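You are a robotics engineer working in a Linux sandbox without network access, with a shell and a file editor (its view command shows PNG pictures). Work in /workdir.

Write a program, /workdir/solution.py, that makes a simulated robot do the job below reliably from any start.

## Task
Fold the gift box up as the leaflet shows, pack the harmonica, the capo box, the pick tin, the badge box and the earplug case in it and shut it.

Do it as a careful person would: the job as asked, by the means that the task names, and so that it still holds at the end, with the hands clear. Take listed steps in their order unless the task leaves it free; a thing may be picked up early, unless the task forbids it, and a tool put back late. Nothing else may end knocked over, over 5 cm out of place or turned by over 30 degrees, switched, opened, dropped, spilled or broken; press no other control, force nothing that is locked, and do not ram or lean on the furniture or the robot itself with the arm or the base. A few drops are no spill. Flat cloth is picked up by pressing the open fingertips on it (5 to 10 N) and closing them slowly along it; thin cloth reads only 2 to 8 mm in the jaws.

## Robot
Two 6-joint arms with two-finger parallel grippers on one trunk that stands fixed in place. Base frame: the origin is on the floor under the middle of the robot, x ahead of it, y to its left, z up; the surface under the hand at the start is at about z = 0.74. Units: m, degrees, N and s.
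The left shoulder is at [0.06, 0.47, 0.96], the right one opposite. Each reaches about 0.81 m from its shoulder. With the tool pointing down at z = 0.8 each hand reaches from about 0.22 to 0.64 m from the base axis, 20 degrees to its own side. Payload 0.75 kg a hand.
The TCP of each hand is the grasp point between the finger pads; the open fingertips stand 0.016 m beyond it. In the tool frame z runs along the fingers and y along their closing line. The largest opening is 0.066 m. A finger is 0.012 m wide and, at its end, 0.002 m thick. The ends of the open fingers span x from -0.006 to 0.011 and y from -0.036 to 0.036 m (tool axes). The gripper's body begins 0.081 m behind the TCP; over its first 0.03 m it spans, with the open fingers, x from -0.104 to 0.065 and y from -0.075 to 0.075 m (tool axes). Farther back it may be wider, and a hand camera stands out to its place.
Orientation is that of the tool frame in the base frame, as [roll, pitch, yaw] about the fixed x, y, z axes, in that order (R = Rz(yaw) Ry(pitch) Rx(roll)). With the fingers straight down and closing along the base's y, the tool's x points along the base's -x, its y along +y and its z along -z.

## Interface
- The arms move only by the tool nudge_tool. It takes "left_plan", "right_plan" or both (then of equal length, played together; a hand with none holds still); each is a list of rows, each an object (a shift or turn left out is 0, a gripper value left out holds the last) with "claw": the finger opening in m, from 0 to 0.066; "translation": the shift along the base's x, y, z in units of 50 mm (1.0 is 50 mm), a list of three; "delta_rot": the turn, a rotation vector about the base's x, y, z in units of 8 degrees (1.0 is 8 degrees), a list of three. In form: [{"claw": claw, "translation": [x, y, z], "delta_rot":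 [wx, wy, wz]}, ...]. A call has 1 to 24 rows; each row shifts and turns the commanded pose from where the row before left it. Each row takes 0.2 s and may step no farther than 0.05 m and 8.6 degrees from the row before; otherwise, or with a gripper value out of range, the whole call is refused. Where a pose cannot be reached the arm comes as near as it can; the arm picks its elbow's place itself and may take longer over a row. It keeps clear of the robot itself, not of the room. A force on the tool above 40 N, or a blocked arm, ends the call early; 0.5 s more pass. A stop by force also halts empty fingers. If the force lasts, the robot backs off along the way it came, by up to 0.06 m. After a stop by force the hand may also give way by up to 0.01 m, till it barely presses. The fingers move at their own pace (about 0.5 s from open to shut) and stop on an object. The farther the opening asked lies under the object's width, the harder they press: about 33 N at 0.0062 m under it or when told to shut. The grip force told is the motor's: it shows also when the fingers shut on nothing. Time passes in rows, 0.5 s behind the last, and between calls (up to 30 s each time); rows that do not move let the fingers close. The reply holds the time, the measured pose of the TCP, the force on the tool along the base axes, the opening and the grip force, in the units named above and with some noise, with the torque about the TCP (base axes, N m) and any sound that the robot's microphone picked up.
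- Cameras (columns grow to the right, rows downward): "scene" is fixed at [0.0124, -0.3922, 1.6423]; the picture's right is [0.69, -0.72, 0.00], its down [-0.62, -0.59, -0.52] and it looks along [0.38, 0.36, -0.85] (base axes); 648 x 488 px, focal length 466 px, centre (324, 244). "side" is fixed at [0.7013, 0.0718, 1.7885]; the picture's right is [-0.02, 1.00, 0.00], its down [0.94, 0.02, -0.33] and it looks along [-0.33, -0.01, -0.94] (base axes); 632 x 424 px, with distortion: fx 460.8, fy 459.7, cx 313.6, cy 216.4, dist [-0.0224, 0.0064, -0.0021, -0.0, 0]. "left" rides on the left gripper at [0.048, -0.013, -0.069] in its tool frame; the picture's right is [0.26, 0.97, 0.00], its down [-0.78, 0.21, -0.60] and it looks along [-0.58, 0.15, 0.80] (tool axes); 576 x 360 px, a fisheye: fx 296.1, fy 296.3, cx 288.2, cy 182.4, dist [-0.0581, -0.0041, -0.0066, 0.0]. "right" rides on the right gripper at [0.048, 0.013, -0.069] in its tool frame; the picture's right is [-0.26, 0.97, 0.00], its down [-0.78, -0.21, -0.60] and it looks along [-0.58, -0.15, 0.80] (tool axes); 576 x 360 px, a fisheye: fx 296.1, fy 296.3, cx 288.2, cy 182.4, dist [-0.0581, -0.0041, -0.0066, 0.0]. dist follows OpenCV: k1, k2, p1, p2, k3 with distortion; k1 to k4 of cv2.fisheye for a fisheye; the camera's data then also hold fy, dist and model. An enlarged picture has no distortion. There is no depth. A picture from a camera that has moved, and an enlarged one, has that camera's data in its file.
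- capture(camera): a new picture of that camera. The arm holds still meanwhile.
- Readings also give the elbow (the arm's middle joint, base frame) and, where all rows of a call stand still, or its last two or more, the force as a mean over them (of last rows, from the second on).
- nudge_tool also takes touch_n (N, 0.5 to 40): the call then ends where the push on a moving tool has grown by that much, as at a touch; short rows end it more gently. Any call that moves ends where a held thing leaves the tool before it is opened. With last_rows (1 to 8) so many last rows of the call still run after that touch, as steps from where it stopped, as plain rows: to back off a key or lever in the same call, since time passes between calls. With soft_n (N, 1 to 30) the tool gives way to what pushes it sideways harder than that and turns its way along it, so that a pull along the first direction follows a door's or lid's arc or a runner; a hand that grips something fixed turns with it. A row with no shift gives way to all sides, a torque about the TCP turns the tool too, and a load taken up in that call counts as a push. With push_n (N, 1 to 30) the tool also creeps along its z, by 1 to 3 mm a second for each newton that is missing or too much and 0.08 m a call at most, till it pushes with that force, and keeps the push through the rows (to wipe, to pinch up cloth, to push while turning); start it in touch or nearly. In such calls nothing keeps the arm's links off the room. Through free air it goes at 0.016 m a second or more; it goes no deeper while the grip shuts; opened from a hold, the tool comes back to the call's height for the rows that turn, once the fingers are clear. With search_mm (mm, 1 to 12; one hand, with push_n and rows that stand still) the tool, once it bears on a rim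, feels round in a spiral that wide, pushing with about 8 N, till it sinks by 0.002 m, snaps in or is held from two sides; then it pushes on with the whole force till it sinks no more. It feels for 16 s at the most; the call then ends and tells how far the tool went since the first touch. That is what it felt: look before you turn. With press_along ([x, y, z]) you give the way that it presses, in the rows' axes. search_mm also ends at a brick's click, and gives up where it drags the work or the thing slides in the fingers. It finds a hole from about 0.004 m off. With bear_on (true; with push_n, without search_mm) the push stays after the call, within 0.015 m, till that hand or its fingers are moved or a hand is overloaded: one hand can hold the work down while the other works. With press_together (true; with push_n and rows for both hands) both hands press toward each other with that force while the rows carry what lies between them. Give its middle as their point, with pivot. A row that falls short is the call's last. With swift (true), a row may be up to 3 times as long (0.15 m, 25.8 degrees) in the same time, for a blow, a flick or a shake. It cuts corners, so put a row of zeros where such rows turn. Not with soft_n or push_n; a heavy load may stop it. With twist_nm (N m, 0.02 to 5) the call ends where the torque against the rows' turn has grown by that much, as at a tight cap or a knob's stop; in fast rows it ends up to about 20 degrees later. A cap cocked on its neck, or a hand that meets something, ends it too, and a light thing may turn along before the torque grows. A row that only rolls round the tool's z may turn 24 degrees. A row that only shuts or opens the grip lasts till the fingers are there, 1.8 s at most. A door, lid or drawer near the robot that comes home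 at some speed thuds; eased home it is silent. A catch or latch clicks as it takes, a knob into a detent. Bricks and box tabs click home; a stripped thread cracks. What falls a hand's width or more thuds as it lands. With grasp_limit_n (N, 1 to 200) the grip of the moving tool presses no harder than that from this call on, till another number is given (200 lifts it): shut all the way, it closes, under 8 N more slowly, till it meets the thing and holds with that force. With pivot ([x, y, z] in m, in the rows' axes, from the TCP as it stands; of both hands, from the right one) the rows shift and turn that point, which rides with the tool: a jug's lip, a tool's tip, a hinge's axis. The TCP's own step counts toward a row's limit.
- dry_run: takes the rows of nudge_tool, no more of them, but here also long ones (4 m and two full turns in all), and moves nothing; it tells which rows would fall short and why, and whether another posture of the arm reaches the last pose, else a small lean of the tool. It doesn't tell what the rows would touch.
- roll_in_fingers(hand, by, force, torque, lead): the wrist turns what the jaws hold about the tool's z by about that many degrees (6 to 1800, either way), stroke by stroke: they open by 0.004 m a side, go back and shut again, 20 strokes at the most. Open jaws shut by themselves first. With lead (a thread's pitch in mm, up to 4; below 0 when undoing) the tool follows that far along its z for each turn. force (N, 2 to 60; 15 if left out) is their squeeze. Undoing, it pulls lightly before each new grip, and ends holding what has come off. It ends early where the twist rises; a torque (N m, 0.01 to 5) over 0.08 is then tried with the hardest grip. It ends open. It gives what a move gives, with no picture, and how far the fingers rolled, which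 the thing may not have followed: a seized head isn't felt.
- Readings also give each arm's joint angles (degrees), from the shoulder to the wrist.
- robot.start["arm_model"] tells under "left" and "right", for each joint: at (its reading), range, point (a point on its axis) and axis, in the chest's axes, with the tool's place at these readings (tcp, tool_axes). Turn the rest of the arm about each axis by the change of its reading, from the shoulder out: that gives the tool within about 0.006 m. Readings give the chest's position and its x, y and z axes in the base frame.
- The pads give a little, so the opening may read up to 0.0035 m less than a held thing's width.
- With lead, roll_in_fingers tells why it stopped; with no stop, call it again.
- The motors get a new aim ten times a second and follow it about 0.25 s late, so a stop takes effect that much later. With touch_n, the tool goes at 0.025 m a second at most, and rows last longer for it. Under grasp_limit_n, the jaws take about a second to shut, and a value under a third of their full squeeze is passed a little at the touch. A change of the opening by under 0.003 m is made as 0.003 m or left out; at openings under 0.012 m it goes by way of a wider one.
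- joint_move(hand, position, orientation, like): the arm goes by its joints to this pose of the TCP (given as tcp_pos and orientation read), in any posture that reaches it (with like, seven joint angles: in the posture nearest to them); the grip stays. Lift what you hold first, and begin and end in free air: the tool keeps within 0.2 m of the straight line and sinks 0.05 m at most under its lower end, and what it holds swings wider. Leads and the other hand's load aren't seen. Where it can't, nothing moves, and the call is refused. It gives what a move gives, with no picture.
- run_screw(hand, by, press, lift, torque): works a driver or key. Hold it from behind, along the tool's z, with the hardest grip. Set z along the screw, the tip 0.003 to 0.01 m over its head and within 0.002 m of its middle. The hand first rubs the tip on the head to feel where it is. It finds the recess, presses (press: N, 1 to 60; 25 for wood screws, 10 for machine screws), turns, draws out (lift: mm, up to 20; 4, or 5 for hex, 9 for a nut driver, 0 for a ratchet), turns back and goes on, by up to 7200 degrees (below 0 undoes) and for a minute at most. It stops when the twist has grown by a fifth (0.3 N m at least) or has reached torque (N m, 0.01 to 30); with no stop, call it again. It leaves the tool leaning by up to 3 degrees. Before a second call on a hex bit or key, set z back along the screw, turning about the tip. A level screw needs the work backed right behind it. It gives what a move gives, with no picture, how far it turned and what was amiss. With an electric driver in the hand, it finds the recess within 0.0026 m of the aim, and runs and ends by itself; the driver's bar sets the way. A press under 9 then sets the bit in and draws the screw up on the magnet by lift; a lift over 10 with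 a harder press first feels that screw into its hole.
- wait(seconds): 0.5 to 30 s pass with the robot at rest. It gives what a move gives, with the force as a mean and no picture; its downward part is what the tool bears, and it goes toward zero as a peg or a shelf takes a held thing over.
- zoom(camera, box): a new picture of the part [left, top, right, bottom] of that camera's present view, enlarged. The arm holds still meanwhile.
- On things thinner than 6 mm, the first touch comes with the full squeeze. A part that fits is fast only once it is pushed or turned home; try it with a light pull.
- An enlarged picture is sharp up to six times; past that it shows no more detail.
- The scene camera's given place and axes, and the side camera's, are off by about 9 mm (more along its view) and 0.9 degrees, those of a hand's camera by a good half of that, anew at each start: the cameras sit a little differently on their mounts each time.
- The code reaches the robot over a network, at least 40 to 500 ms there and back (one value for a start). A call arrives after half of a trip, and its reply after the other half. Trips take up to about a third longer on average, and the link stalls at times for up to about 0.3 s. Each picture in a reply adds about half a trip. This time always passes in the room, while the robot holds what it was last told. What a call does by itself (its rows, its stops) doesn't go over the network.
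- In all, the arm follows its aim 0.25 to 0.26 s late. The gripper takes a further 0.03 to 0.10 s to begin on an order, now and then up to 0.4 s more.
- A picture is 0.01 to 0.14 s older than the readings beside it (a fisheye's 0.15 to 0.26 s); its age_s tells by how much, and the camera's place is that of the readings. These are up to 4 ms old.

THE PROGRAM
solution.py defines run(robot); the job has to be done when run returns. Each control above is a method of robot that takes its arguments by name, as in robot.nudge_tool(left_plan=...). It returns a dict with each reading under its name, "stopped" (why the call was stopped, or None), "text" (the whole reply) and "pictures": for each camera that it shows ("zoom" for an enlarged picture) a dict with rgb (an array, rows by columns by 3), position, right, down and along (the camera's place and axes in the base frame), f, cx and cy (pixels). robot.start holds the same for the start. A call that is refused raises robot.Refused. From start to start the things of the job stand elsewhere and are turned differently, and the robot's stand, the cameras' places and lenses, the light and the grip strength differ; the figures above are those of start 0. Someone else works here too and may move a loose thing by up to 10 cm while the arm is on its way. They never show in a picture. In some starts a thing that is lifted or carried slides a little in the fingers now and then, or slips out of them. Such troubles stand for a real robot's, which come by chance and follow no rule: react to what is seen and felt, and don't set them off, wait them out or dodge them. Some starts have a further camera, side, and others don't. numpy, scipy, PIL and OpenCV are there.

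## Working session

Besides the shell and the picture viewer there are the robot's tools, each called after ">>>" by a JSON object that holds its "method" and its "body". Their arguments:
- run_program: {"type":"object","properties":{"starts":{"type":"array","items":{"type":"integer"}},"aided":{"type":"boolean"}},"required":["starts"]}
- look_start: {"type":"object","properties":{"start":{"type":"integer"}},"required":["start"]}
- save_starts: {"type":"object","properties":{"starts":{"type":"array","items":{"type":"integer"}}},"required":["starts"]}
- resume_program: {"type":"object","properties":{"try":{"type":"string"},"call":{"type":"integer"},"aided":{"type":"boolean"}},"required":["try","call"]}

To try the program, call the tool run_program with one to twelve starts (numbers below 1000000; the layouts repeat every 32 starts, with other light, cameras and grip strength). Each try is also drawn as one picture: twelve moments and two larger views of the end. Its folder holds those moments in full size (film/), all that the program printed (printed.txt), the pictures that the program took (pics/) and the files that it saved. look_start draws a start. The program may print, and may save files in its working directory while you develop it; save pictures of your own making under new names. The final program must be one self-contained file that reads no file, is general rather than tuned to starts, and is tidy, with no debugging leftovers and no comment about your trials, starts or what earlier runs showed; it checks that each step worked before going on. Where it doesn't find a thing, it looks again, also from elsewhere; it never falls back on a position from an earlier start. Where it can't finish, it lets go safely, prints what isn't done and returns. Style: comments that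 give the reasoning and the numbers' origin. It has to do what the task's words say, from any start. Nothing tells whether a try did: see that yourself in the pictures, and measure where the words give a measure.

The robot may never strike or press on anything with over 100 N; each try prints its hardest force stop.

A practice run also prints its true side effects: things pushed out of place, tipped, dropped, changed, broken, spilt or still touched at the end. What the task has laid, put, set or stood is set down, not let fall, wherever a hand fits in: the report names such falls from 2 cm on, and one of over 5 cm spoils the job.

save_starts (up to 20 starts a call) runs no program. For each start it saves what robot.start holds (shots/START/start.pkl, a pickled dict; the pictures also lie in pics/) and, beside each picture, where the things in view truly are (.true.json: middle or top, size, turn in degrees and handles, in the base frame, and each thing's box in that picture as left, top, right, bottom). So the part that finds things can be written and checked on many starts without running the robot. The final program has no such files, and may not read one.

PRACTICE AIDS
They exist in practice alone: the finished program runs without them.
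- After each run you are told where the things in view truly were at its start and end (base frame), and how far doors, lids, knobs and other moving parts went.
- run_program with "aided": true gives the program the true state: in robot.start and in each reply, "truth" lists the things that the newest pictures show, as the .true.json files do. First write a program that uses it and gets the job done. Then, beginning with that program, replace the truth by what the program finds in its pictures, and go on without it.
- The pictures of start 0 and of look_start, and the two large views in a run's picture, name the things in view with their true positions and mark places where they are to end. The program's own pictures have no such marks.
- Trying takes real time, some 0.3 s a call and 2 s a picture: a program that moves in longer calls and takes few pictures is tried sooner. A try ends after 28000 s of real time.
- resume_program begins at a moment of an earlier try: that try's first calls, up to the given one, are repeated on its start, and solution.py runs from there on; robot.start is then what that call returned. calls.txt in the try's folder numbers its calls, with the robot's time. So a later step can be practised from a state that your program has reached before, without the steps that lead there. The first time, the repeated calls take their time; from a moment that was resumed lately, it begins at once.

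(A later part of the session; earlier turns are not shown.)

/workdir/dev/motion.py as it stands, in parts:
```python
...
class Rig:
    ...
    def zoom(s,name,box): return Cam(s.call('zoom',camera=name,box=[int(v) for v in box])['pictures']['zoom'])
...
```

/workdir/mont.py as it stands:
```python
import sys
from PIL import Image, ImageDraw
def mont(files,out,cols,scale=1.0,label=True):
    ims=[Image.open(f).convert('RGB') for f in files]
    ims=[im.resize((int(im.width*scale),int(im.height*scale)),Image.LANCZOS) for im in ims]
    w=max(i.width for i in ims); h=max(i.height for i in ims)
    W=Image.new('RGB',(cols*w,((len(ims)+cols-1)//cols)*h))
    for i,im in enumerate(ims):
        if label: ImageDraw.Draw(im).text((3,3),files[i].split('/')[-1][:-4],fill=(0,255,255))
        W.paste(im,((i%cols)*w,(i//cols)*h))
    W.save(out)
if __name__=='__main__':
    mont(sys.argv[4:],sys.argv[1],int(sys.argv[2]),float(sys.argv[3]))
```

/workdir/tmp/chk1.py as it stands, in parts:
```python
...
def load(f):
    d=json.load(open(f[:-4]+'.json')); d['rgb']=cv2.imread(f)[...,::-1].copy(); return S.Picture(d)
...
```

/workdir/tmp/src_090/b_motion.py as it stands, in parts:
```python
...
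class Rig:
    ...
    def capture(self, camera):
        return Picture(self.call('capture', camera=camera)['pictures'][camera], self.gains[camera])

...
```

View /workdir/tmp/a.png

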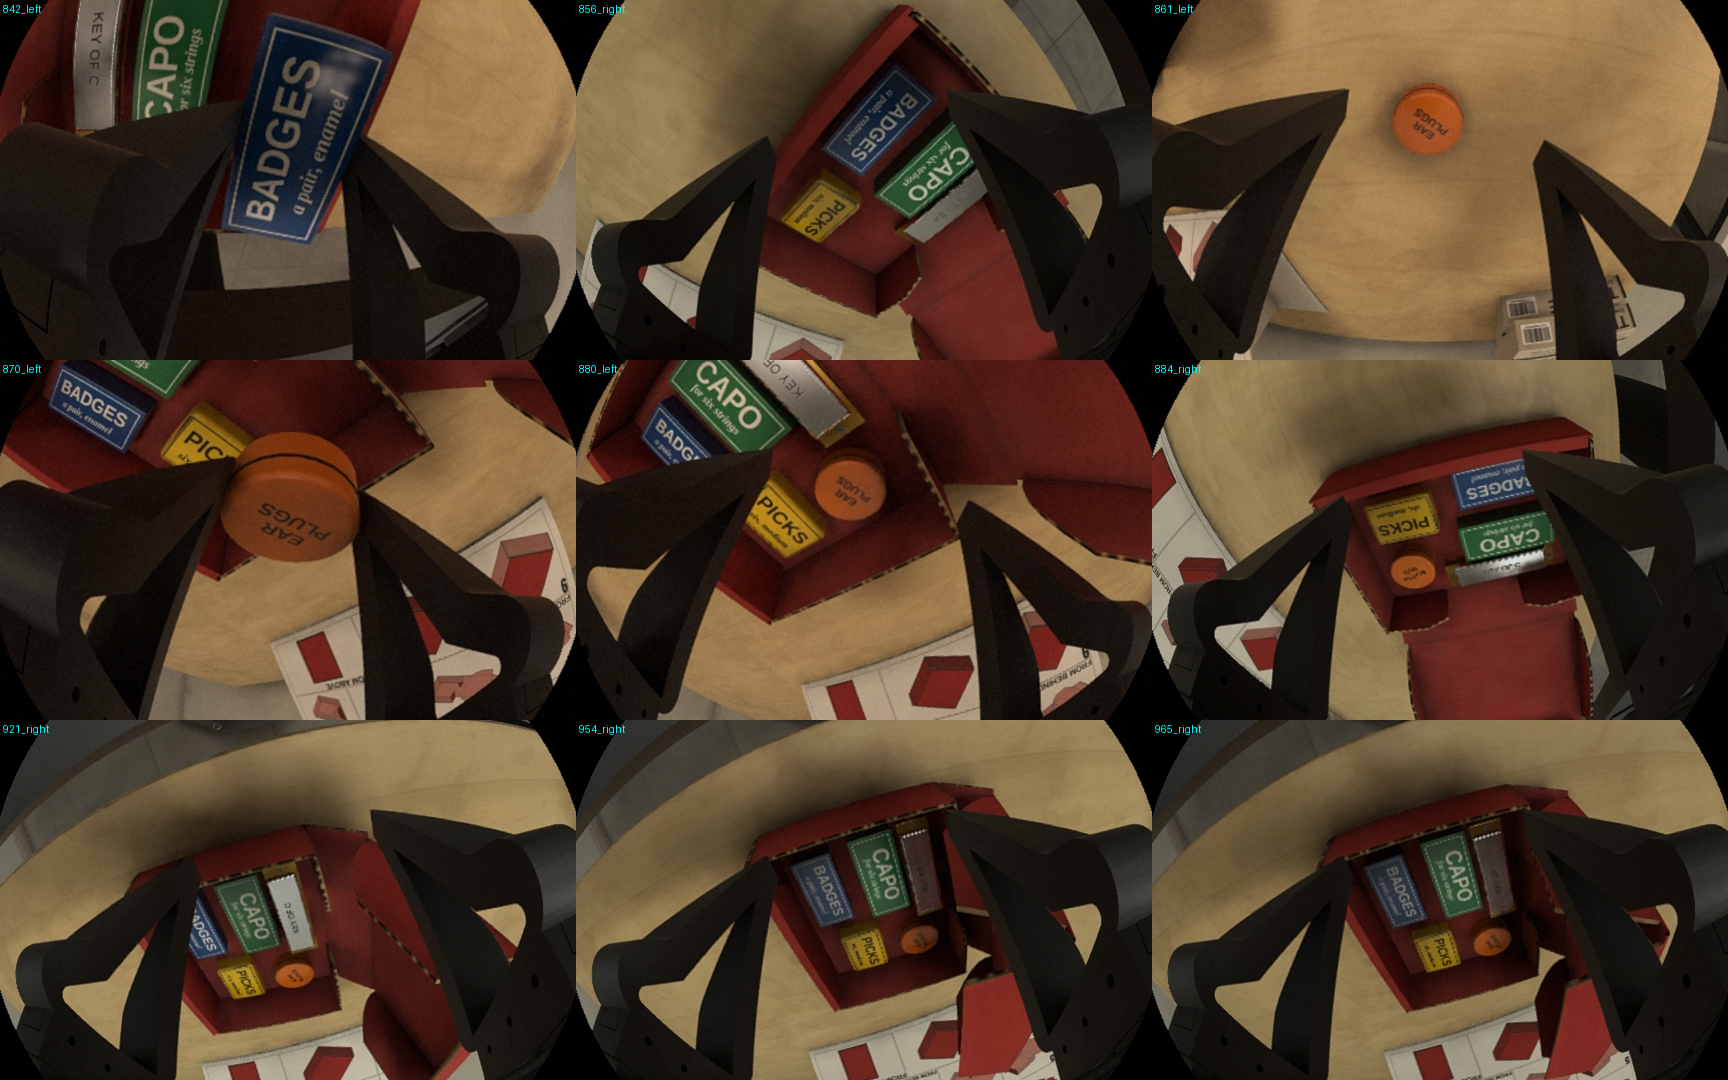

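```bash
cd /workdir && for k in 884_right 921_right 954_right 965_right; do python3 -c "
import json;d=json.load(open('runs/090_start246/pics/$k.json'));print('$k',d['position'],d['along'])"; done; awk '{printf "%s:%s:%s ", $1,$2,substr($4,1,1)}' runs/090_start246/calls.txt | tr ' ' '\n' | tail -85 | tr '\n' ' '; echo; sed -n '140,330p' src/c_blank.py; grep -n "ON_ROLL =" src/*; grep -n "def on_lid" -A14 src/f_folds.py
```

```text
884_right [0.3651, -0.1641, 0.9578] [0.0957, 0.5639, -0.8203]
921_right [0.1997, -0.0215, 0.955] [0.5607, -0.0715, -0.8249]
954_right [0.213, -0.0729, 0.9635] [0.5746, -0.0867, -0.8138]
965_right [0.2126, -0.0702, 0.9641] [0.5697, -0.0888, -0.817]
812:1833.6:c 813:1838.9:n 814:1842.5:n 815:1843.7:w 816:1843.9:c 817:1845.7:n 818:1850.1:n 819:1851.2:n 820:1852.7:n 821:1853.8:n 822:1859.4:n 823:1860.3:n 824:1861.7:n 825:1864.2:n 826:1866.8:n 827:1868.5:n 828:1869.7:n 829:1870.6:n 830:1871.6:n 831:1872.7:n 832:1874.2:n 833:1875.1:n 834:1876.7:n 835:1878.8:n 836:1880.4:n 837:1881.5:n 838:1882.6:n 839:1883.8:n 840:1884.7:n 841:1885.8:n 842:1886.9:n 843:1888.1:n 844:1889.2:n 845:1890.3:n 846:1891.7:n 847:1893.2:n 848:1897.9:n 849:1899.3:n 850:1903.1:n 851:1904.4:w 852:1904.6:c 853:1906.5:n 854:1909.8:n 855:1911.0:n 856:1912.3:n 857:1917.7:n 858:1919.0:n 859:1921.7:n 860:1923.0:n 861:1924.9:n 862:1925.8:n 863:1926.9:n 864:1927.9:n 865:1929.0:n 866:1930.5:n 867:1932.2:n 868:1934.3:n 869:1935.8:n 870:1937.0:n 871:1938.1:n 872:1939.0:n 873:1940.2:n 874:1941.1:n 875:1942.0:n 876:1943.0:n 877:1944.9:n 878:1946.1:n 879:1956.8:w 880:1958.7:n 881:1963.3:n 882:1964.6:n 883:1967.2:n 884:1968.4:w 885:1968.6:c 886:1970.2:n 887:1972.4:n 888:1974.3:n 889:1975.6:n 890:2001.4:w 891:2002.7:n 892:2005.2:n 893:2007.3:n 894:2008.5:w 895:2008.7:c 896:2012.9:n 
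        """The pixels where card is both expected and seen, less those where it is expected and table is seen."""
        if 'evidence' not in picture.colour:
            picture.colour['evidence'] = card_evidence(picture)[::2, ::2]
        mask = np.zeros(picture.colour['evidence'].shape, np.uint8)
        for name, frame in self.frames().items():
            for z in (0, CARD / 1e3):
                rim = apply(frame, PRISMS[name][1][:, :3] + UP * z)
                cv2.fillPoly(mask, [np.round(picture.project(rim, T) * 8).astype('i')], 1, shift=4)
        return float(picture.colour['evidence'][mask > 0].sum())


def card_evidence(picture):
    return (picture.colour['card'] * 1.0 - picture.colour['wood']).astype('f')


def edge_normals(along, outward):
    normals = along[:, ::-1] * [1, -1] / (np.linalg.norm(along, axis=1, keepdims=True) + 1e-12)
    return normals * np.sign((outward * normals).sum(1))[:, None]


def across(pixels, normals, reach):
    """Half-pixel steps along the normals, and the pixels there."""
    steps = np.arange(-reach, reach + 0.1, 0.5)
    return steps, pixels[:, None] + steps[:, None] * normals[:, None]


def strongest(rise, steps):
    """Where each row of brightness rises peaks, and whether the peak stands out of the grain (4 grey levels)."""
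    k, rows = np.clip(rise.argmax(1), 1, rise.shape[1] - 2), np.arange(len(rise))
    a, b, c = rise[rows, k - 1], rise[rows, k], rise[rows, k + 1]
    offset = steps[k] + np.clip((a - c) / np.minimum(a - 2 * b + c, -1e-6) / 4, -0.25, 0.25)
    return offset[:, None], (b >= a) & (b >= c) & (b > 4)


def card_edges(picture, pixels, normals, reach):
    """The nearby points where red card gives way to something light; the green channel shows that step best."""
    r, g, b = picture.smooth.transpose(2, 0, 1)
    steps, spots = across(pixels, normals, reach + 5)
    green = picture.sample(g, spots)
    red = picture.sample((g < 0.55 * r) & (b < 0.65 * r) & (r > 35) & ~picture.colour['orange'], spots) > 0.5
    light = picture.sample((g > 0.64 * r) & (g > 0.45 * np.percentile(g, 90)), spots) > 0.5
    rise = (green[:, 11:-9] - green[:, 9:-11]) * (red[:, :-20] | red[:, 4:-16]) * light[:, 16:-4]
    offset, ok = strongest(rise, steps[10:-10])
    return pixels + offset * normals, ok


def find_blank(pictures):
    """The flat blank's rough pose from all the pictures together, and the quality of the match (1 at best)."""
    total = sum(from_above(picture, card_evidence(picture)) for picture in pictures)
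    seen = sum(from_above(picture, abs(card_evidence(picture))) for picture in pictures)
    evidence, outlines = (total / (seen + 0.1)).astype('f'), list(OUTLINES.values())
    yaw = best_match(evidence, outlines, range(0, 360, 6), rim=12)[3]
    quality, *place = best_match(evidence, outlines, yaw + np.arange(-4, 5), rim=12)
    return Box.lying(*place), quality


def fit_box(box, picture, names, anchor, within=0):
    """Slides the box and turns the named creases till the model lies on the picture. The first search goes by the red
    area, from anywhere `within` so many mm, the second by its edges. Gives the box and the share of them that fit."""
    def changed(start, x):
        # Two angles of a panel can give the same outline. At rest only the ears are ever bent back, and no crease
        # stays far past square.
        return start.changed(x[:3], {name: np.clip(start.angle[name] + d, -70 if 'ear' in name.split() else -2, 102)
                                     for name, d in zip(names, x[3:])})

    def coarse(x):  # the penalty keeps what the picture does not show at its expected value
        return changed(box, x).agreement(picture, picture.T) - 2 * (abs(x) * ([1, 1, 2] + [0.3] * len(names))).sum()

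    guesses = [np.r_[shift, np.zeros(1 + len(names))] for shift in product(range(-within, within + 1, 30), repeat=2)]
    start = changed(box, climb(coarse, max(guesses, key=coarse), [12, 12, 4] + [24] * len(names))[0])

    def eye(x):
        return picture.T @ pose(x[-6:-3] / 1e3, turn(x[-3:]))

    def misfit(x):
        e = ((picture.project(changed(start, x).place(panels, flat), eye(x)) - found) * normals).sum(1)
        e /= max(reach / 6, 0.7)
        return np.r_[np.sign(e) * np.sqrt(np.log1p(e * e)), x / spread]

    # The calibrated camera may still be out by some 0.7 mm and 0.25 degrees.
    spread = np.r_[8, 8, 3, [12] * len(names), [0.7] * 3, [0.25] * 3]
    x = np.zeros(len(spread))
    for reach in (16, 10, 6, 3):
        panels, flat, pixels, normals = changed(start, x).silhouette(picture, eye(x))
        found, ok = card_edges(picture, pixels, normals, reach) if len(pixels) else (pixels, np.zeros(0, bool))
        if ok.sum() < 25:
            return box, 0.0
        panels, flat, found, normals = panels[ok], flat[ok], found[ok], normals[ok]
        result = least_squares(misfit, x, xtol=1e-4, ftol=1e-4, x_scale=spread)
        x = result.x
    # What the fit blamed on the camera holds for the fingers too, so the box is told as it lies from them.
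    slip = apply(picture.T @ inverse(eye(x)), anchor) - anchor
    return changed(start, x).changed([*slip[:2] * 1e3, 0]), (abs(result.fun[:-len(x)]) < 1.25).mean()


# ------------------------------------------------------------------------------------------------------- calibration

def camera_from_blank(picture, box):
    """The camera's pose as the flat blank's outline tells it, the point that it was turned about and the covariance."""
    hub = apply(picture.T, [0, 0, 0.1])

    def eye(x):
        return pose(x[:3]) @ about(hub, x[3:]) @ picture.T

    def misfit(x):
        return np.r_[((picture.project(points, eye(x)) - found) * normals).sum(1) / max(reach / 6, 0.5),
                     x[:3] / 0.03, x[3:] / 7]

    x = np.zeros(6)
    x[[0, 1, 5]] = climb(lambda v: box.agreement(picture, eye(np.r_[v[:2], 0, 0, 0, v[2]])) - 500 * abs(v[:2]).sum(),
                         np.zeros(3), [0.016, 0.016, 3])[0]
    for reach in (40, 28, 16, 8, 4, 3):
        panels, flat, pixels, normals = box.silhouette(picture, eye(x))
        found, ok = card_edges(picture, pixels, normals, reach) if len(pixels) else (pixels, np.zeros(0, bool))
        if ok.sum() < 50:
            return None
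        points, found, normals = box.place(panels, flat)[ok], found[ok], normals[ok]
        result = least_squares(misfit, x, loss='cauchy', x_scale=[1e-3] * 3 + [0.3] * 3, xtol=1e-4)
        x = result.x
    if (abs(result.fun[:-6]) < 1.4).mean() < 0.8:
        return None
    return eye(x), hub, np.linalg.inv(result.jac.T @ result.jac)


def camera_from_fingers(pictures, gap, guess):
    """The camera's pose as seen from the fingertips, from the outline of the dark fingers in the pictures' mean."""
    points, along, inside = [], [], []
    for side in (1, -1):
        for a, b, count in (((1, 1, 1), (1, 25, 1), 16), ((0, 0, 1), (0, 0, -1), 12), ((0, 1, -1), (0, 30, -1), 16)):
            a, b = (finger_point(side, outer, back, gap * 1e3 - 0.4, edge) / 1e3 for outer, back, edge in (a, b))
            points += list(np.linspace(a, b, count) if count == 16 else np.linspace(a, b, count + 2)[1:-1])
            along += [(b - a) * 0.01] * count
            inside += [[0, side * (gap / 2 + 0.003), -0.012]] * count
    points, picture = np.array(points), pictures[0]
    bright = np.mean([p.smooth[..., 0] for p in pictures], 0)

    def eye(x):
        return pose(x[:3]) @ about(guess[:3, 3], x[3:]) @ guess

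    def misfit(x):  # the camera is told better in angle than in place, so the angle is kept stiff at first
        return np.r_[((picture.project(points, eye(x)) - found) * normals).sum(1)[ok] / max(reach / 6, 0.5),
                     x[:3] / 0.01, x[3:] / (0.5 if reach < 10 else 0.05)]

    x = np.zeros(6)
    for reach in (35, 25, 15, 8, 4, 3):
        pixels = picture.project(points, eye(x))
        normals = edge_normals(picture.project(points + along, eye(x)) - pixels,
                               pixels - picture.project(inside, eye(x)))
        steps, spots = across(pixels, normals, reach + 1)
        profile = picture.sample(bright, spots)
        offset, ok = strongest(profile[:, 2:] - profile[:, :-2], steps[1:-1])
        found = pixels + offset * normals
        result = least_squares(misfit, x, loss='cauchy', x_scale=[1e-3] * 3 + [0.3] * 3)
        x = result.x
    return eye(x), (abs(result.fun[:-6]) < 1.5).sum() / len(points)


def calibrate(shots, box, mounts):
    """Finds the blank's pose, the joints' zero errors and the cameras' mounts that explain all the shots at once.
    A shot is the hand, its joint readings and what camera_from_blank gave; `mounts` are the mounts as told."""
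    def unpack(x):
        T = pose(UP * x[2] / 1e3) @ box.changed(x[[0, 1, 3]]).T
        return T, {hand: (np.r_[v[:5], 0], pose(v[5:8] / 1e3) @ mounts[hand] @ pose(R=turn(v[8:])))
                   for hand, v in zip(mounts, x[4:].reshape(-1, 11))}

    def misfit(x):
        T, arms = unpack(x)
        rows = []
        for (hand, q, camera, hub, _), weight in zip(shots, weights):
            error = box.T @ inverse(T) @ forward(hand, q + arms[hand][0]) @ arms[hand][1] @ inverse(camera)
            rows += list(weight @ np.r_[apply(error, hub) - hub, turn_vector(error[:3, :3])])
        return np.r_[rows, x / spread] / 2

    # Play in the joints adds some 0.5 mm and 0.12 degrees to each shot's own uncertainty.
    weights = [np.linalg.cholesky(np.linalg.inv(shot[4] + np.diag([0.0005] * 3 + [0.12] * 3) ** 2)).T for shot in shots]
    spread = np.r_[20, 20, 1, 3, np.tile([3] * 5 + [12] * 3 + [3] * 3, len(mounts))]
    return unpack(least_squares(misfit, np.zeros(len(spread)), loss='soft_l1').x)


src/f_folds.py:7:ON_ROLL = (0, -73, 54), (0, 1, -1), 12  # how the packed box is held down: place, way of the fingers, newtons
330:    def on_lid(self, back, lid, up, off=0):
331-        """The shut fingertips on the lid's outer face, `up` mm from its crease."""
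332-        lean = np.interp(back + lid, [25, 55, 90, 180], [50, 62, 62, 38])
333-        (c, s), corner = cos_sin(lean), 5 * abs(cos_sin(back + lid + lean - 90)[0])
334-        place = self.on_panel('lid', (0, 129.6 + up, -corner - off), {'back': back, 'lid': lid})[0]
335-        return self.tips(place, (0, -s, -c), (0, -c, s))
336-
337-    def look_at_lid(self):
338-        self.park(self.rear)
339-        self.look(self.front, -100, 'back', 'lid')
340-
341-    def get_behind_lid(self):
342-        first = self.on_lid(self.box.angle['back'], self.box.angle['lid'], 125, 28)
343-        self.go(self.rear, pose(self.vector((0, 0.05, 0))) @ first, 0, height=0.2)
344-        self.line(self.rear, first, step=0.02, free=True)
```

```bash
cd /workdir && ls runs/090_start246/pics | head -8 && cat > solution.py <<'E'
import numpy as np
def run(robot):
    s = robot.start
    print({k: v for k, v in s.items() if k.endswith(('tcp_pos', 'contact_force', 'orientation'))})
    seen = {}
    for cam in ('scene', 'side', 'left', 'right'):
        try:
            r = robot.capture(camera=cam)
        except robot.Refused:
            continue
        for t in r.get('truth', []):
            seen[t['name']] = t
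        if cam in ('scene', 'side'):
            p = r['pictures'][cam]
            d = np.array([0.38, -0.01, 0.78]) - p['position']
            u = p['cx'] + p['f'] * (d @ p['right']) / (d @ p['along']); v = p['cy'] + p['f'] * (d @ p['down']) / (d @ p['along'])
            robot.zoom(camera=cam, box=[int(u - 70), int(v - 55), int(u + 70), int(v + 55)])
    for n, t in seen.items():
        print(n, t.get('now'), t.get('centre'), t.get('yaw'))
E
```

```text
000_left.json
000_left.png
000_right.json
000_right.png
000_scene.json
000_scene.png
000_side.json
000_side.png
```

>>> {"method": "resume_program", "body": {"try": "090_start246", "call": 842, "aided": true}}

```text
start 246: the program ran to its end; ended at 1889 s after 6 calls; force stops 0; side effects: gift box lid is still touched; gift box flap is still touched; picture: runs/091_start246/film.png
truly, at the start (base frame, m): gift box middle [0.416, -0.112, 0.741], turned 22.0 degrees; harmonica middle [0.612, -0.356, 0.75], turned -111.0 degrees; gift box inside top [0.415, -0.11, 0.743], turned 22.0 degrees; capo box middle [0.471, -0.401, 0.75], turned 64.0 degrees; pick tin middle [0.376, -0.442, 0.749], turned 51.0 degrees; badge box middle [0.342, 0.383, 0.749], turned 129.0 degrees; earplug case middle [0.573, 0.208, 0.75], turned -147.0 degrees; gift box lid middle [0.34, 0.074, 0.741], turned to 0.0 degrees (shut 90.0, open 0.0); gift box back wall middle [0.377, -0.016, 0.741], turned to -0.0 degrees (shut 90.0, open 0.0); gift box lid flap middle [0.305, 0.161, 0.741], turned to 0.0 degrees (shut 90.0, open 0.0); gift box right lid wing middle [0.443, 0.12, 0.741], turned to 0.0 degrees (shut 90.0, open 0.0); gift box left lid wing middle [0.235, 0.035, 0.741], turned to 0.0 degrees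 (shut 90.0, open 0.0); gift box right back ear middle [0.491, 0.03, 0.741], turned to 0.0 degrees (shut 90.0, open 0.0); gift box left back ear middle [0.263, -0.064, 0.741], turned to 0.0 degrees (shut 90.0, open 0.0); gift box right side middle [0.53, -0.065, 0.741], turned to 0.0 degrees (shut 90.0, open 0.0); gift box left side middle [0.302, -0.159, 0.741], turned to 0.0 degrees (shut 90.0, open 0.0)
truly, at the end (base frame, m): gift box middle [0.382, -0.066, 0.741], turned 1.0 degrees; harmonica middle [0.358, -0.018, 0.753], turned -177.0 degrees; gift box inside top [0.382, -0.064, 0.743], turned 1.0 degrees; capo box middle [0.348, -0.055, 0.753], turned 2.0 degrees; badge box middle [0.349, -0.105, 0.752], turned 2.0 degrees; earplug case middle [0.44, -0.033, 0.753], turned -164.0 degrees; gift box lid middle [0.381, -0.043, 0.836], turned to 59.8 degrees (shut 90.0, open 0.0); gift box wall top middle [0.384, -0.139, 0.795], turned to 90.5 degrees (shut 90.0, open 0.0); gift box lid flap middle [0.382, -0.093, 0.856], turned to 147.6 degrees (shut 90.0, open 0.0); gift box inner wall middle [0.383, -0.135, 0.768], turned to 88.7 degrees (shut 90.0, open 0.0); gift box front wall middle [0.384, -0.142, 0.768], turned to 89.5 degrees (shut 90.0, open 0.0); gift box left front ear middle [0.316, -0.141, 0.768], turned to 89.6 degrees (shut 90.0, open 0.0); gift box right lid wing middle [0.472, -0.055, 0.821], turned to 94.9 degrees (shut 90.0, open 0.0); gift box back wall middle [0.38, 0.013, 0.768], turned to 84.9 degrees (shut 90.0, open 0.0); gift box left lid wing middle [0.289, -0.059, 0.821], turned to 88.9 degrees (shut 90.0, open 0.0); gift box right side middle [0.478, -0.063, 0.768], turned to 89.6 degrees (shut 90.0, open 0.0)
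truly, parts that move: gift box lid turns from 90 (shut) to 0 (open) degrees: 0 at the start, -0.6 to 61 on the way, 59.8 at the end; gift box back wall turns from 90 (shut) to 0 (open) degrees: -0 at the start, -2 to 90.8 on the way, 84.9 at the end; gift box lid flap turns from 90 (shut) to 0 (open) degrees: 0 at the start, 0 to 150.5 on the way, 147.6 at the end; gift box right lid wing turns from 90 (shut) to 0 (open) degrees: 0 at the start, 0 to 159.1 on the way, 94.9 at the end; gift box left lid wing turns from 90 (shut) to 0 (open) degrees: 0 at the start, 0 to 159.1 on the way, 88.9 at the end; gift box right back ear turns from 90 (shut) to 0 (open) degrees: 0 at the start, -61.9 to 156.7 on the way, 86.1 at the end; gift box left back ear turns from 90 (shut) to 0 (open) degrees: 0 at the start, -67.1 to 140.2 on the way, 85.8 at the end; gift box right side turns from 90 (shut) to 0 (open) degrees: 0 at the start, 0 to 157.2 on the way, 89.6 at the end
{'left_tcp_pos': [0.3838, -0.0357, 0.8536], 'left_orientation': [180.0, 51.2, 93.8], 'left_contact_force': [-11.1, 23.1, 24.6], 'right_tcp_pos': [0.3899, -0.1058, 0.8088], 'right_orientation': [155.6, -3.6, -177.6], 'right_contact_force': [18.3, 0.2, -11.4]}
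gift box None [0.382, -0.065, 0.741] 1.0
harmonica None [0.358, -0.018, 0.753] -177.0
gift box inside None None 1.0
capo box None [0.348, -0.055, 0.753] 2.0
pick tin None [0.435, -0.089, 0.752] 0.0
badge box None [0.349, -0.105, 0.752] 2.0
earplug case None [0.44, -0.033, 0.753] -164.0
gift box lid 59.9 [0.381, -0.043, 0.836] None
gift box wall top 90.5 [0.384, -0.139, 0.795] None
gift box lid flap 147.6 [0.382, -0.092, 0.856] None
gift box inner wall 88.7 [0.383, -0.135, 0.768] None
gift box front wall 89.5 [0.384, -0.142, 0.768] None
gift box right front ear 89.6 [0.451, -0.137, 0.768] None
gift box left front ear 89.6 [0.316, -0.141, 0.768] None
gift box right lid wing 94.9 [0.472, -0.055, 0.821] None
gift box back wall 84.9 [0.38, 0.013, 0.768] None
gift box left lid wing 88.9 [0.289, -0.059, 0.821] None
gift box right side 89.6 [0.478, -0.063, 0.768] None
```

```bash
cd /workdir && cp solution.py tmp/probe.py && cp tmp/solution_090.py solution.py && p=runs/091_start246/pics; f=$(ls $p | grep png | sort -n | tail -6 | sed "s#^#$p/#"); echo $f; python3 mont.py tmp/a.png 3 0.9 $f
```

```text
runs/091_start246/pics/913_scene.png runs/091_start246/pics/914_zoom.png runs/091_start246/pics/915_side.png runs/091_start246/pics/916_zoom.png runs/091_start246/pics/917_left.png runs/091_start246/pics/918_right.png
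```

View /workdir/tmp/a.png

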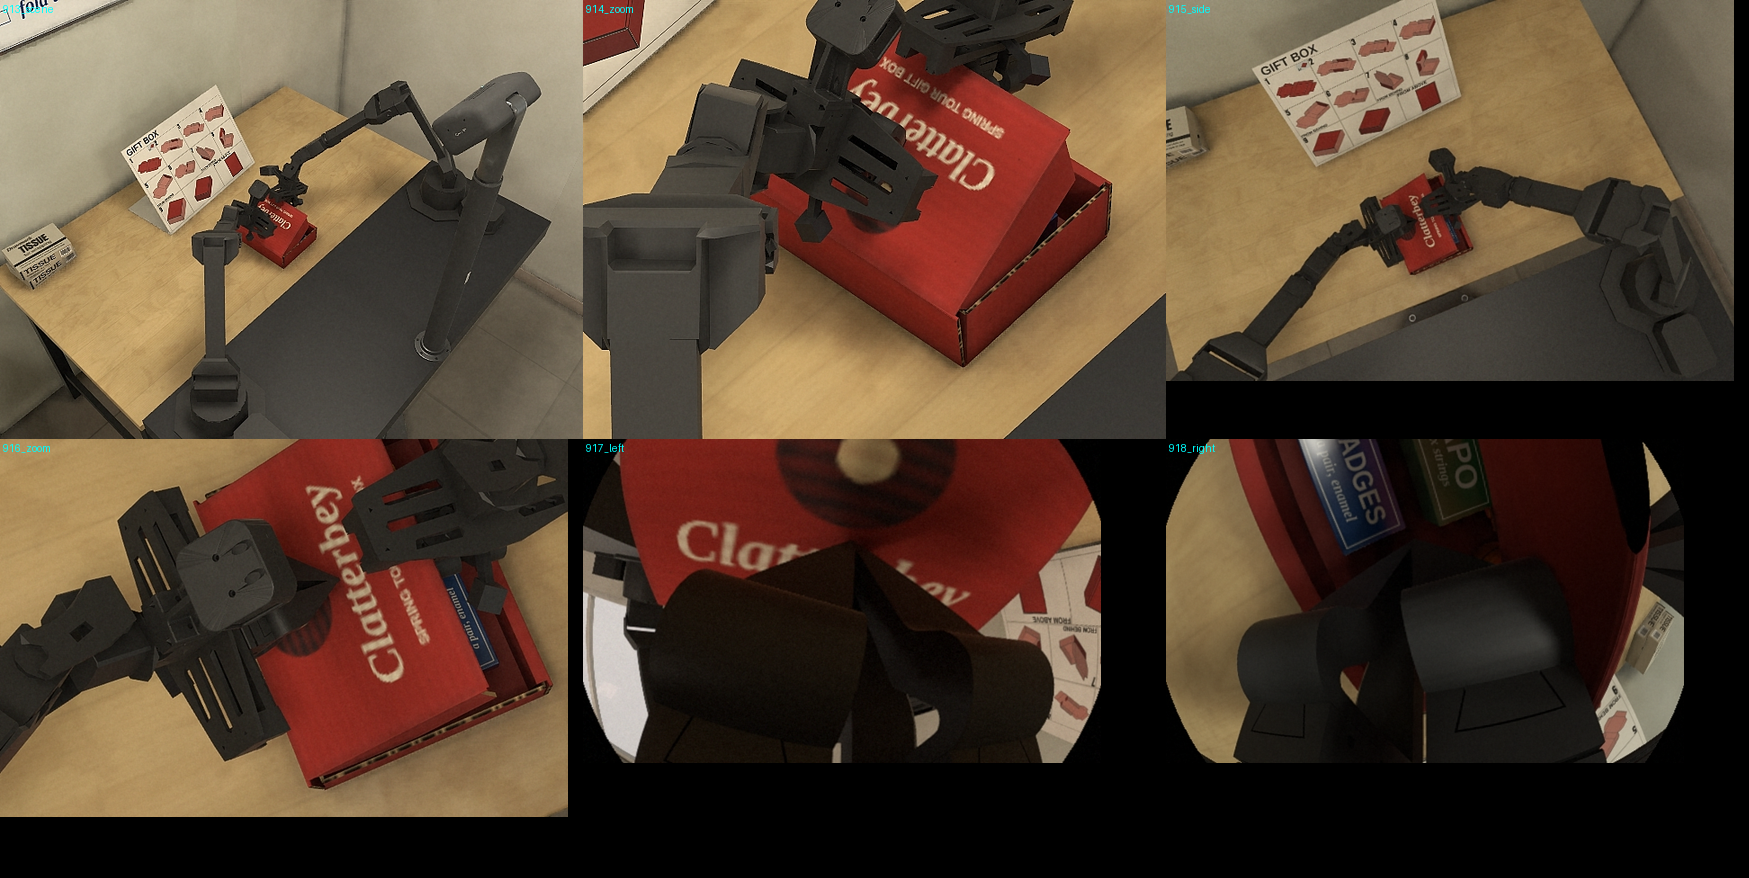

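```bash
cd /workdir && cp tmp/probe.py solution.py
```

```text
(no output)
```

>>> {"method": "resume_program", "body": {"try": "090_start246", "call": 825, "aided": true}}

```text
start 246: the program ran to its end; ended at 1866 s after 6 calls; force stops 0; side effects: gift box roll is still touched; gift box lid is still touched; picture: runs/092_start246/film.png
truly, at the start (base frame, m): gift box middle [0.416, -0.112, 0.741], turned 22.0 degrees; harmonica middle [0.612, -0.356, 0.75], turned -111.0 degrees; gift box inside top [0.415, -0.11, 0.743], turned 22.0 degrees; capo box middle [0.471, -0.401, 0.75], turned 64.0 degrees; pick tin middle [0.376, -0.442, 0.749], turned 51.0 degrees; badge box middle [0.342, 0.383, 0.749], turned 129.0 degrees; earplug case middle [0.573, 0.208, 0.75], turned -147.0 degrees; gift box lid middle [0.34, 0.074, 0.741], turned to 0.0 degrees (shut 90.0, open 0.0); gift box back wall middle [0.377, -0.016, 0.741], turned to -0.0 degrees (shut 90.0, open 0.0); gift box lid flap middle [0.305, 0.161, 0.741], turned to 0.0 degrees (shut 90.0, open 0.0); gift box right lid wing middle [0.443, 0.12, 0.741], turned to 0.0 degrees (shut 90.0, open 0.0); gift box left lid wing middle [0.235, 0.035, 0.741], turned to 0.0 degrees (shut 90.0, open 0.0); gift box right back ear middle [0.491, 0.03, 0.741], turned to 0.0 degrees (shut 90.0, open 0.0); gift box left back ear middle [0.263, -0.064, 0.741], turned to 0.0 degrees (shut 90.0, open 0.0); gift box right side middle [0.53, -0.065, 0.741], turned to 0.0 degrees (shut 90.0, open 0.0); gift box left side middle [0.302, -0.159, 0.741], turned to 0.0 degrees (shut 90.0, open 0.0)
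truly, at the end (base frame, m): gift box middle [0.371, -0.012, 0.741], turned 1.0 degrees; harmonica middle [0.348, 0.034, 0.753], turned -179.0 degrees; gift box inside top [0.371, -0.011, 0.743], turned 1.0 degrees; capo box middle [0.337, -0.002, 0.753], turned 1.0 degrees; pick tin middle [0.421, -0.037, 0.752], turned -1.0 degrees; badge box middle [0.337, -0.053, 0.752], turned 1.0 degrees; earplug case middle [0.428, 0.018, 0.753], turned -165.0 degrees; gift box wall top middle [0.372, -0.085, 0.794], turned to 90.8 degrees (shut 90.0, open 0.0); gift box lid middle [0.37, 0.058, 0.866], turned to 5.1 degrees (shut 90.0, open 0.0); gift box front wall middle [0.372, -0.089, 0.768], turned to 90.5 degrees (shut 90.0, open 0.0); gift box inner wall middle [0.372, -0.082, 0.768], turned to 88.6 degrees (shut 90.0, open 0.0); gift box lid flap middle [0.37, 0.03, 0.941], turned to 74.2 degrees (shut 90.0, open 0.0); gift box left front ear middle [0.304, -0.086, 0.768], turned to 90.1 degrees (shut 90.0, open 0.0); gift box right lid wing middle [0.461, 0.038, 0.867], turned to 95.1 degrees (shut 90.0, open 0.0); gift box left lid wing middle [0.278, 0.037, 0.867], turned to 88.9 degrees (shut 90.0, open 0.0); gift box back wall middle [0.37, 0.064, 0.768], turned to 90.0 degrees (shut 90.0, open 0.0)
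truly, parts that move: gift box lid turns from 90 (shut) to 0 (open) degrees: 0 at the start, -0.6 to 13.2 on the way, 5.1 at the end; gift box back wall turns from 90 (shut) to 0 (open) degrees: -0 at the start, -2 to 90.8 on the way, 90 at the end; gift box lid flap turns from 90 (shut) to 0 (open) degrees: 0 at the start, 0 to 125.6 on the way, 74.2 at the end; gift box right lid wing turns from 90 (shut) to 0 (open) degrees: 0 at the start, 0 to 159.1 on the way, 95.1 at the end; gift box left lid wing turns from 90 (shut) to 0 (open) degrees: 0 at the start, 0 to 159.1 on the way, 88.9 at the end; gift box right back ear turns from 90 (shut) to 0 (open) degrees: 0 at the start, -61.9 to 156.7 on the way, 86.1 at the end; gift box left back ear turns from 90 (shut) to 0 (open) degrees: 0 at the start, -67.1 to 140.2 on the way, 85.8 at the end; gift box right side turns from 90 (shut) to 0 (open) degrees: 0 at the start, 0 to 157.2 on the way, 89.6 at the end
{'left_tcp_pos': [0.3697, 0.0721, 0.8927], 'left_orientation': [-177.7, 61.2, 94.8], 'left_contact_force': [-9.1, 9.5, 4.4], 'right_tcp_pos': [0.3839, -0.097, 0.8147], 'right_orientation': [132.6, -2.1, -177.1], 'right_contact_force': [-4.1, -2.0, 16.4]}
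gift box None [0.371, -0.012, 0.741] 1.0
harmonica None [0.348, 0.034, 0.753] -179.0
gift box inside None None 1.0
capo box None [0.337, -0.002, 0.753] 1.0
pick tin None [0.421, -0.037, 0.752] -1.0
badge box None [0.337, -0.053, 0.752] 1.0
earplug case None [0.428, 0.018, 0.753] -165.0
gift box wall top 90.8 [0.372, -0.085, 0.794] None
gift box lid 5.1 [0.37, 0.058, 0.866] None
gift box front wall 90.5 [0.372, -0.089, 0.768] None
gift box inner wall 88.6 [0.372, -0.082, 0.768] None
gift box lid flap 74.2 [0.37, 0.03, 0.941] None
gift box right front ear 90.0 [0.439, -0.085, 0.768] None
gift box left front ear 90.1 [0.304, -0.086, 0.768] None
gift box right lid wing 95.1 [0.461, 0.039, 0.867] None
gift box left lid wing 88.9 [0.278, 0.037, 0.867] None
gift box back wall 90.0 [0.37, 0.064, 0.768] None
```

```bash
cd /workdir && cp tmp/solution_090.py solution.py && p=runs/092_start246/pics; f=$(ls $p | grep png | sort -n | tail -6 | sed "s#^#$p/#"); echo $f; python3 mont.py tmp/a.png 3 0.9 $f
```

```text
runs/092_start246/pics/895_scene.png runs/092_start246/pics/896_zoom.png runs/092_start246/pics/897_side.png runs/092_start246/pics/898_zoom.png runs/092_start246/pics/899_left.png runs/092_start246/pics/900_right.png
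```

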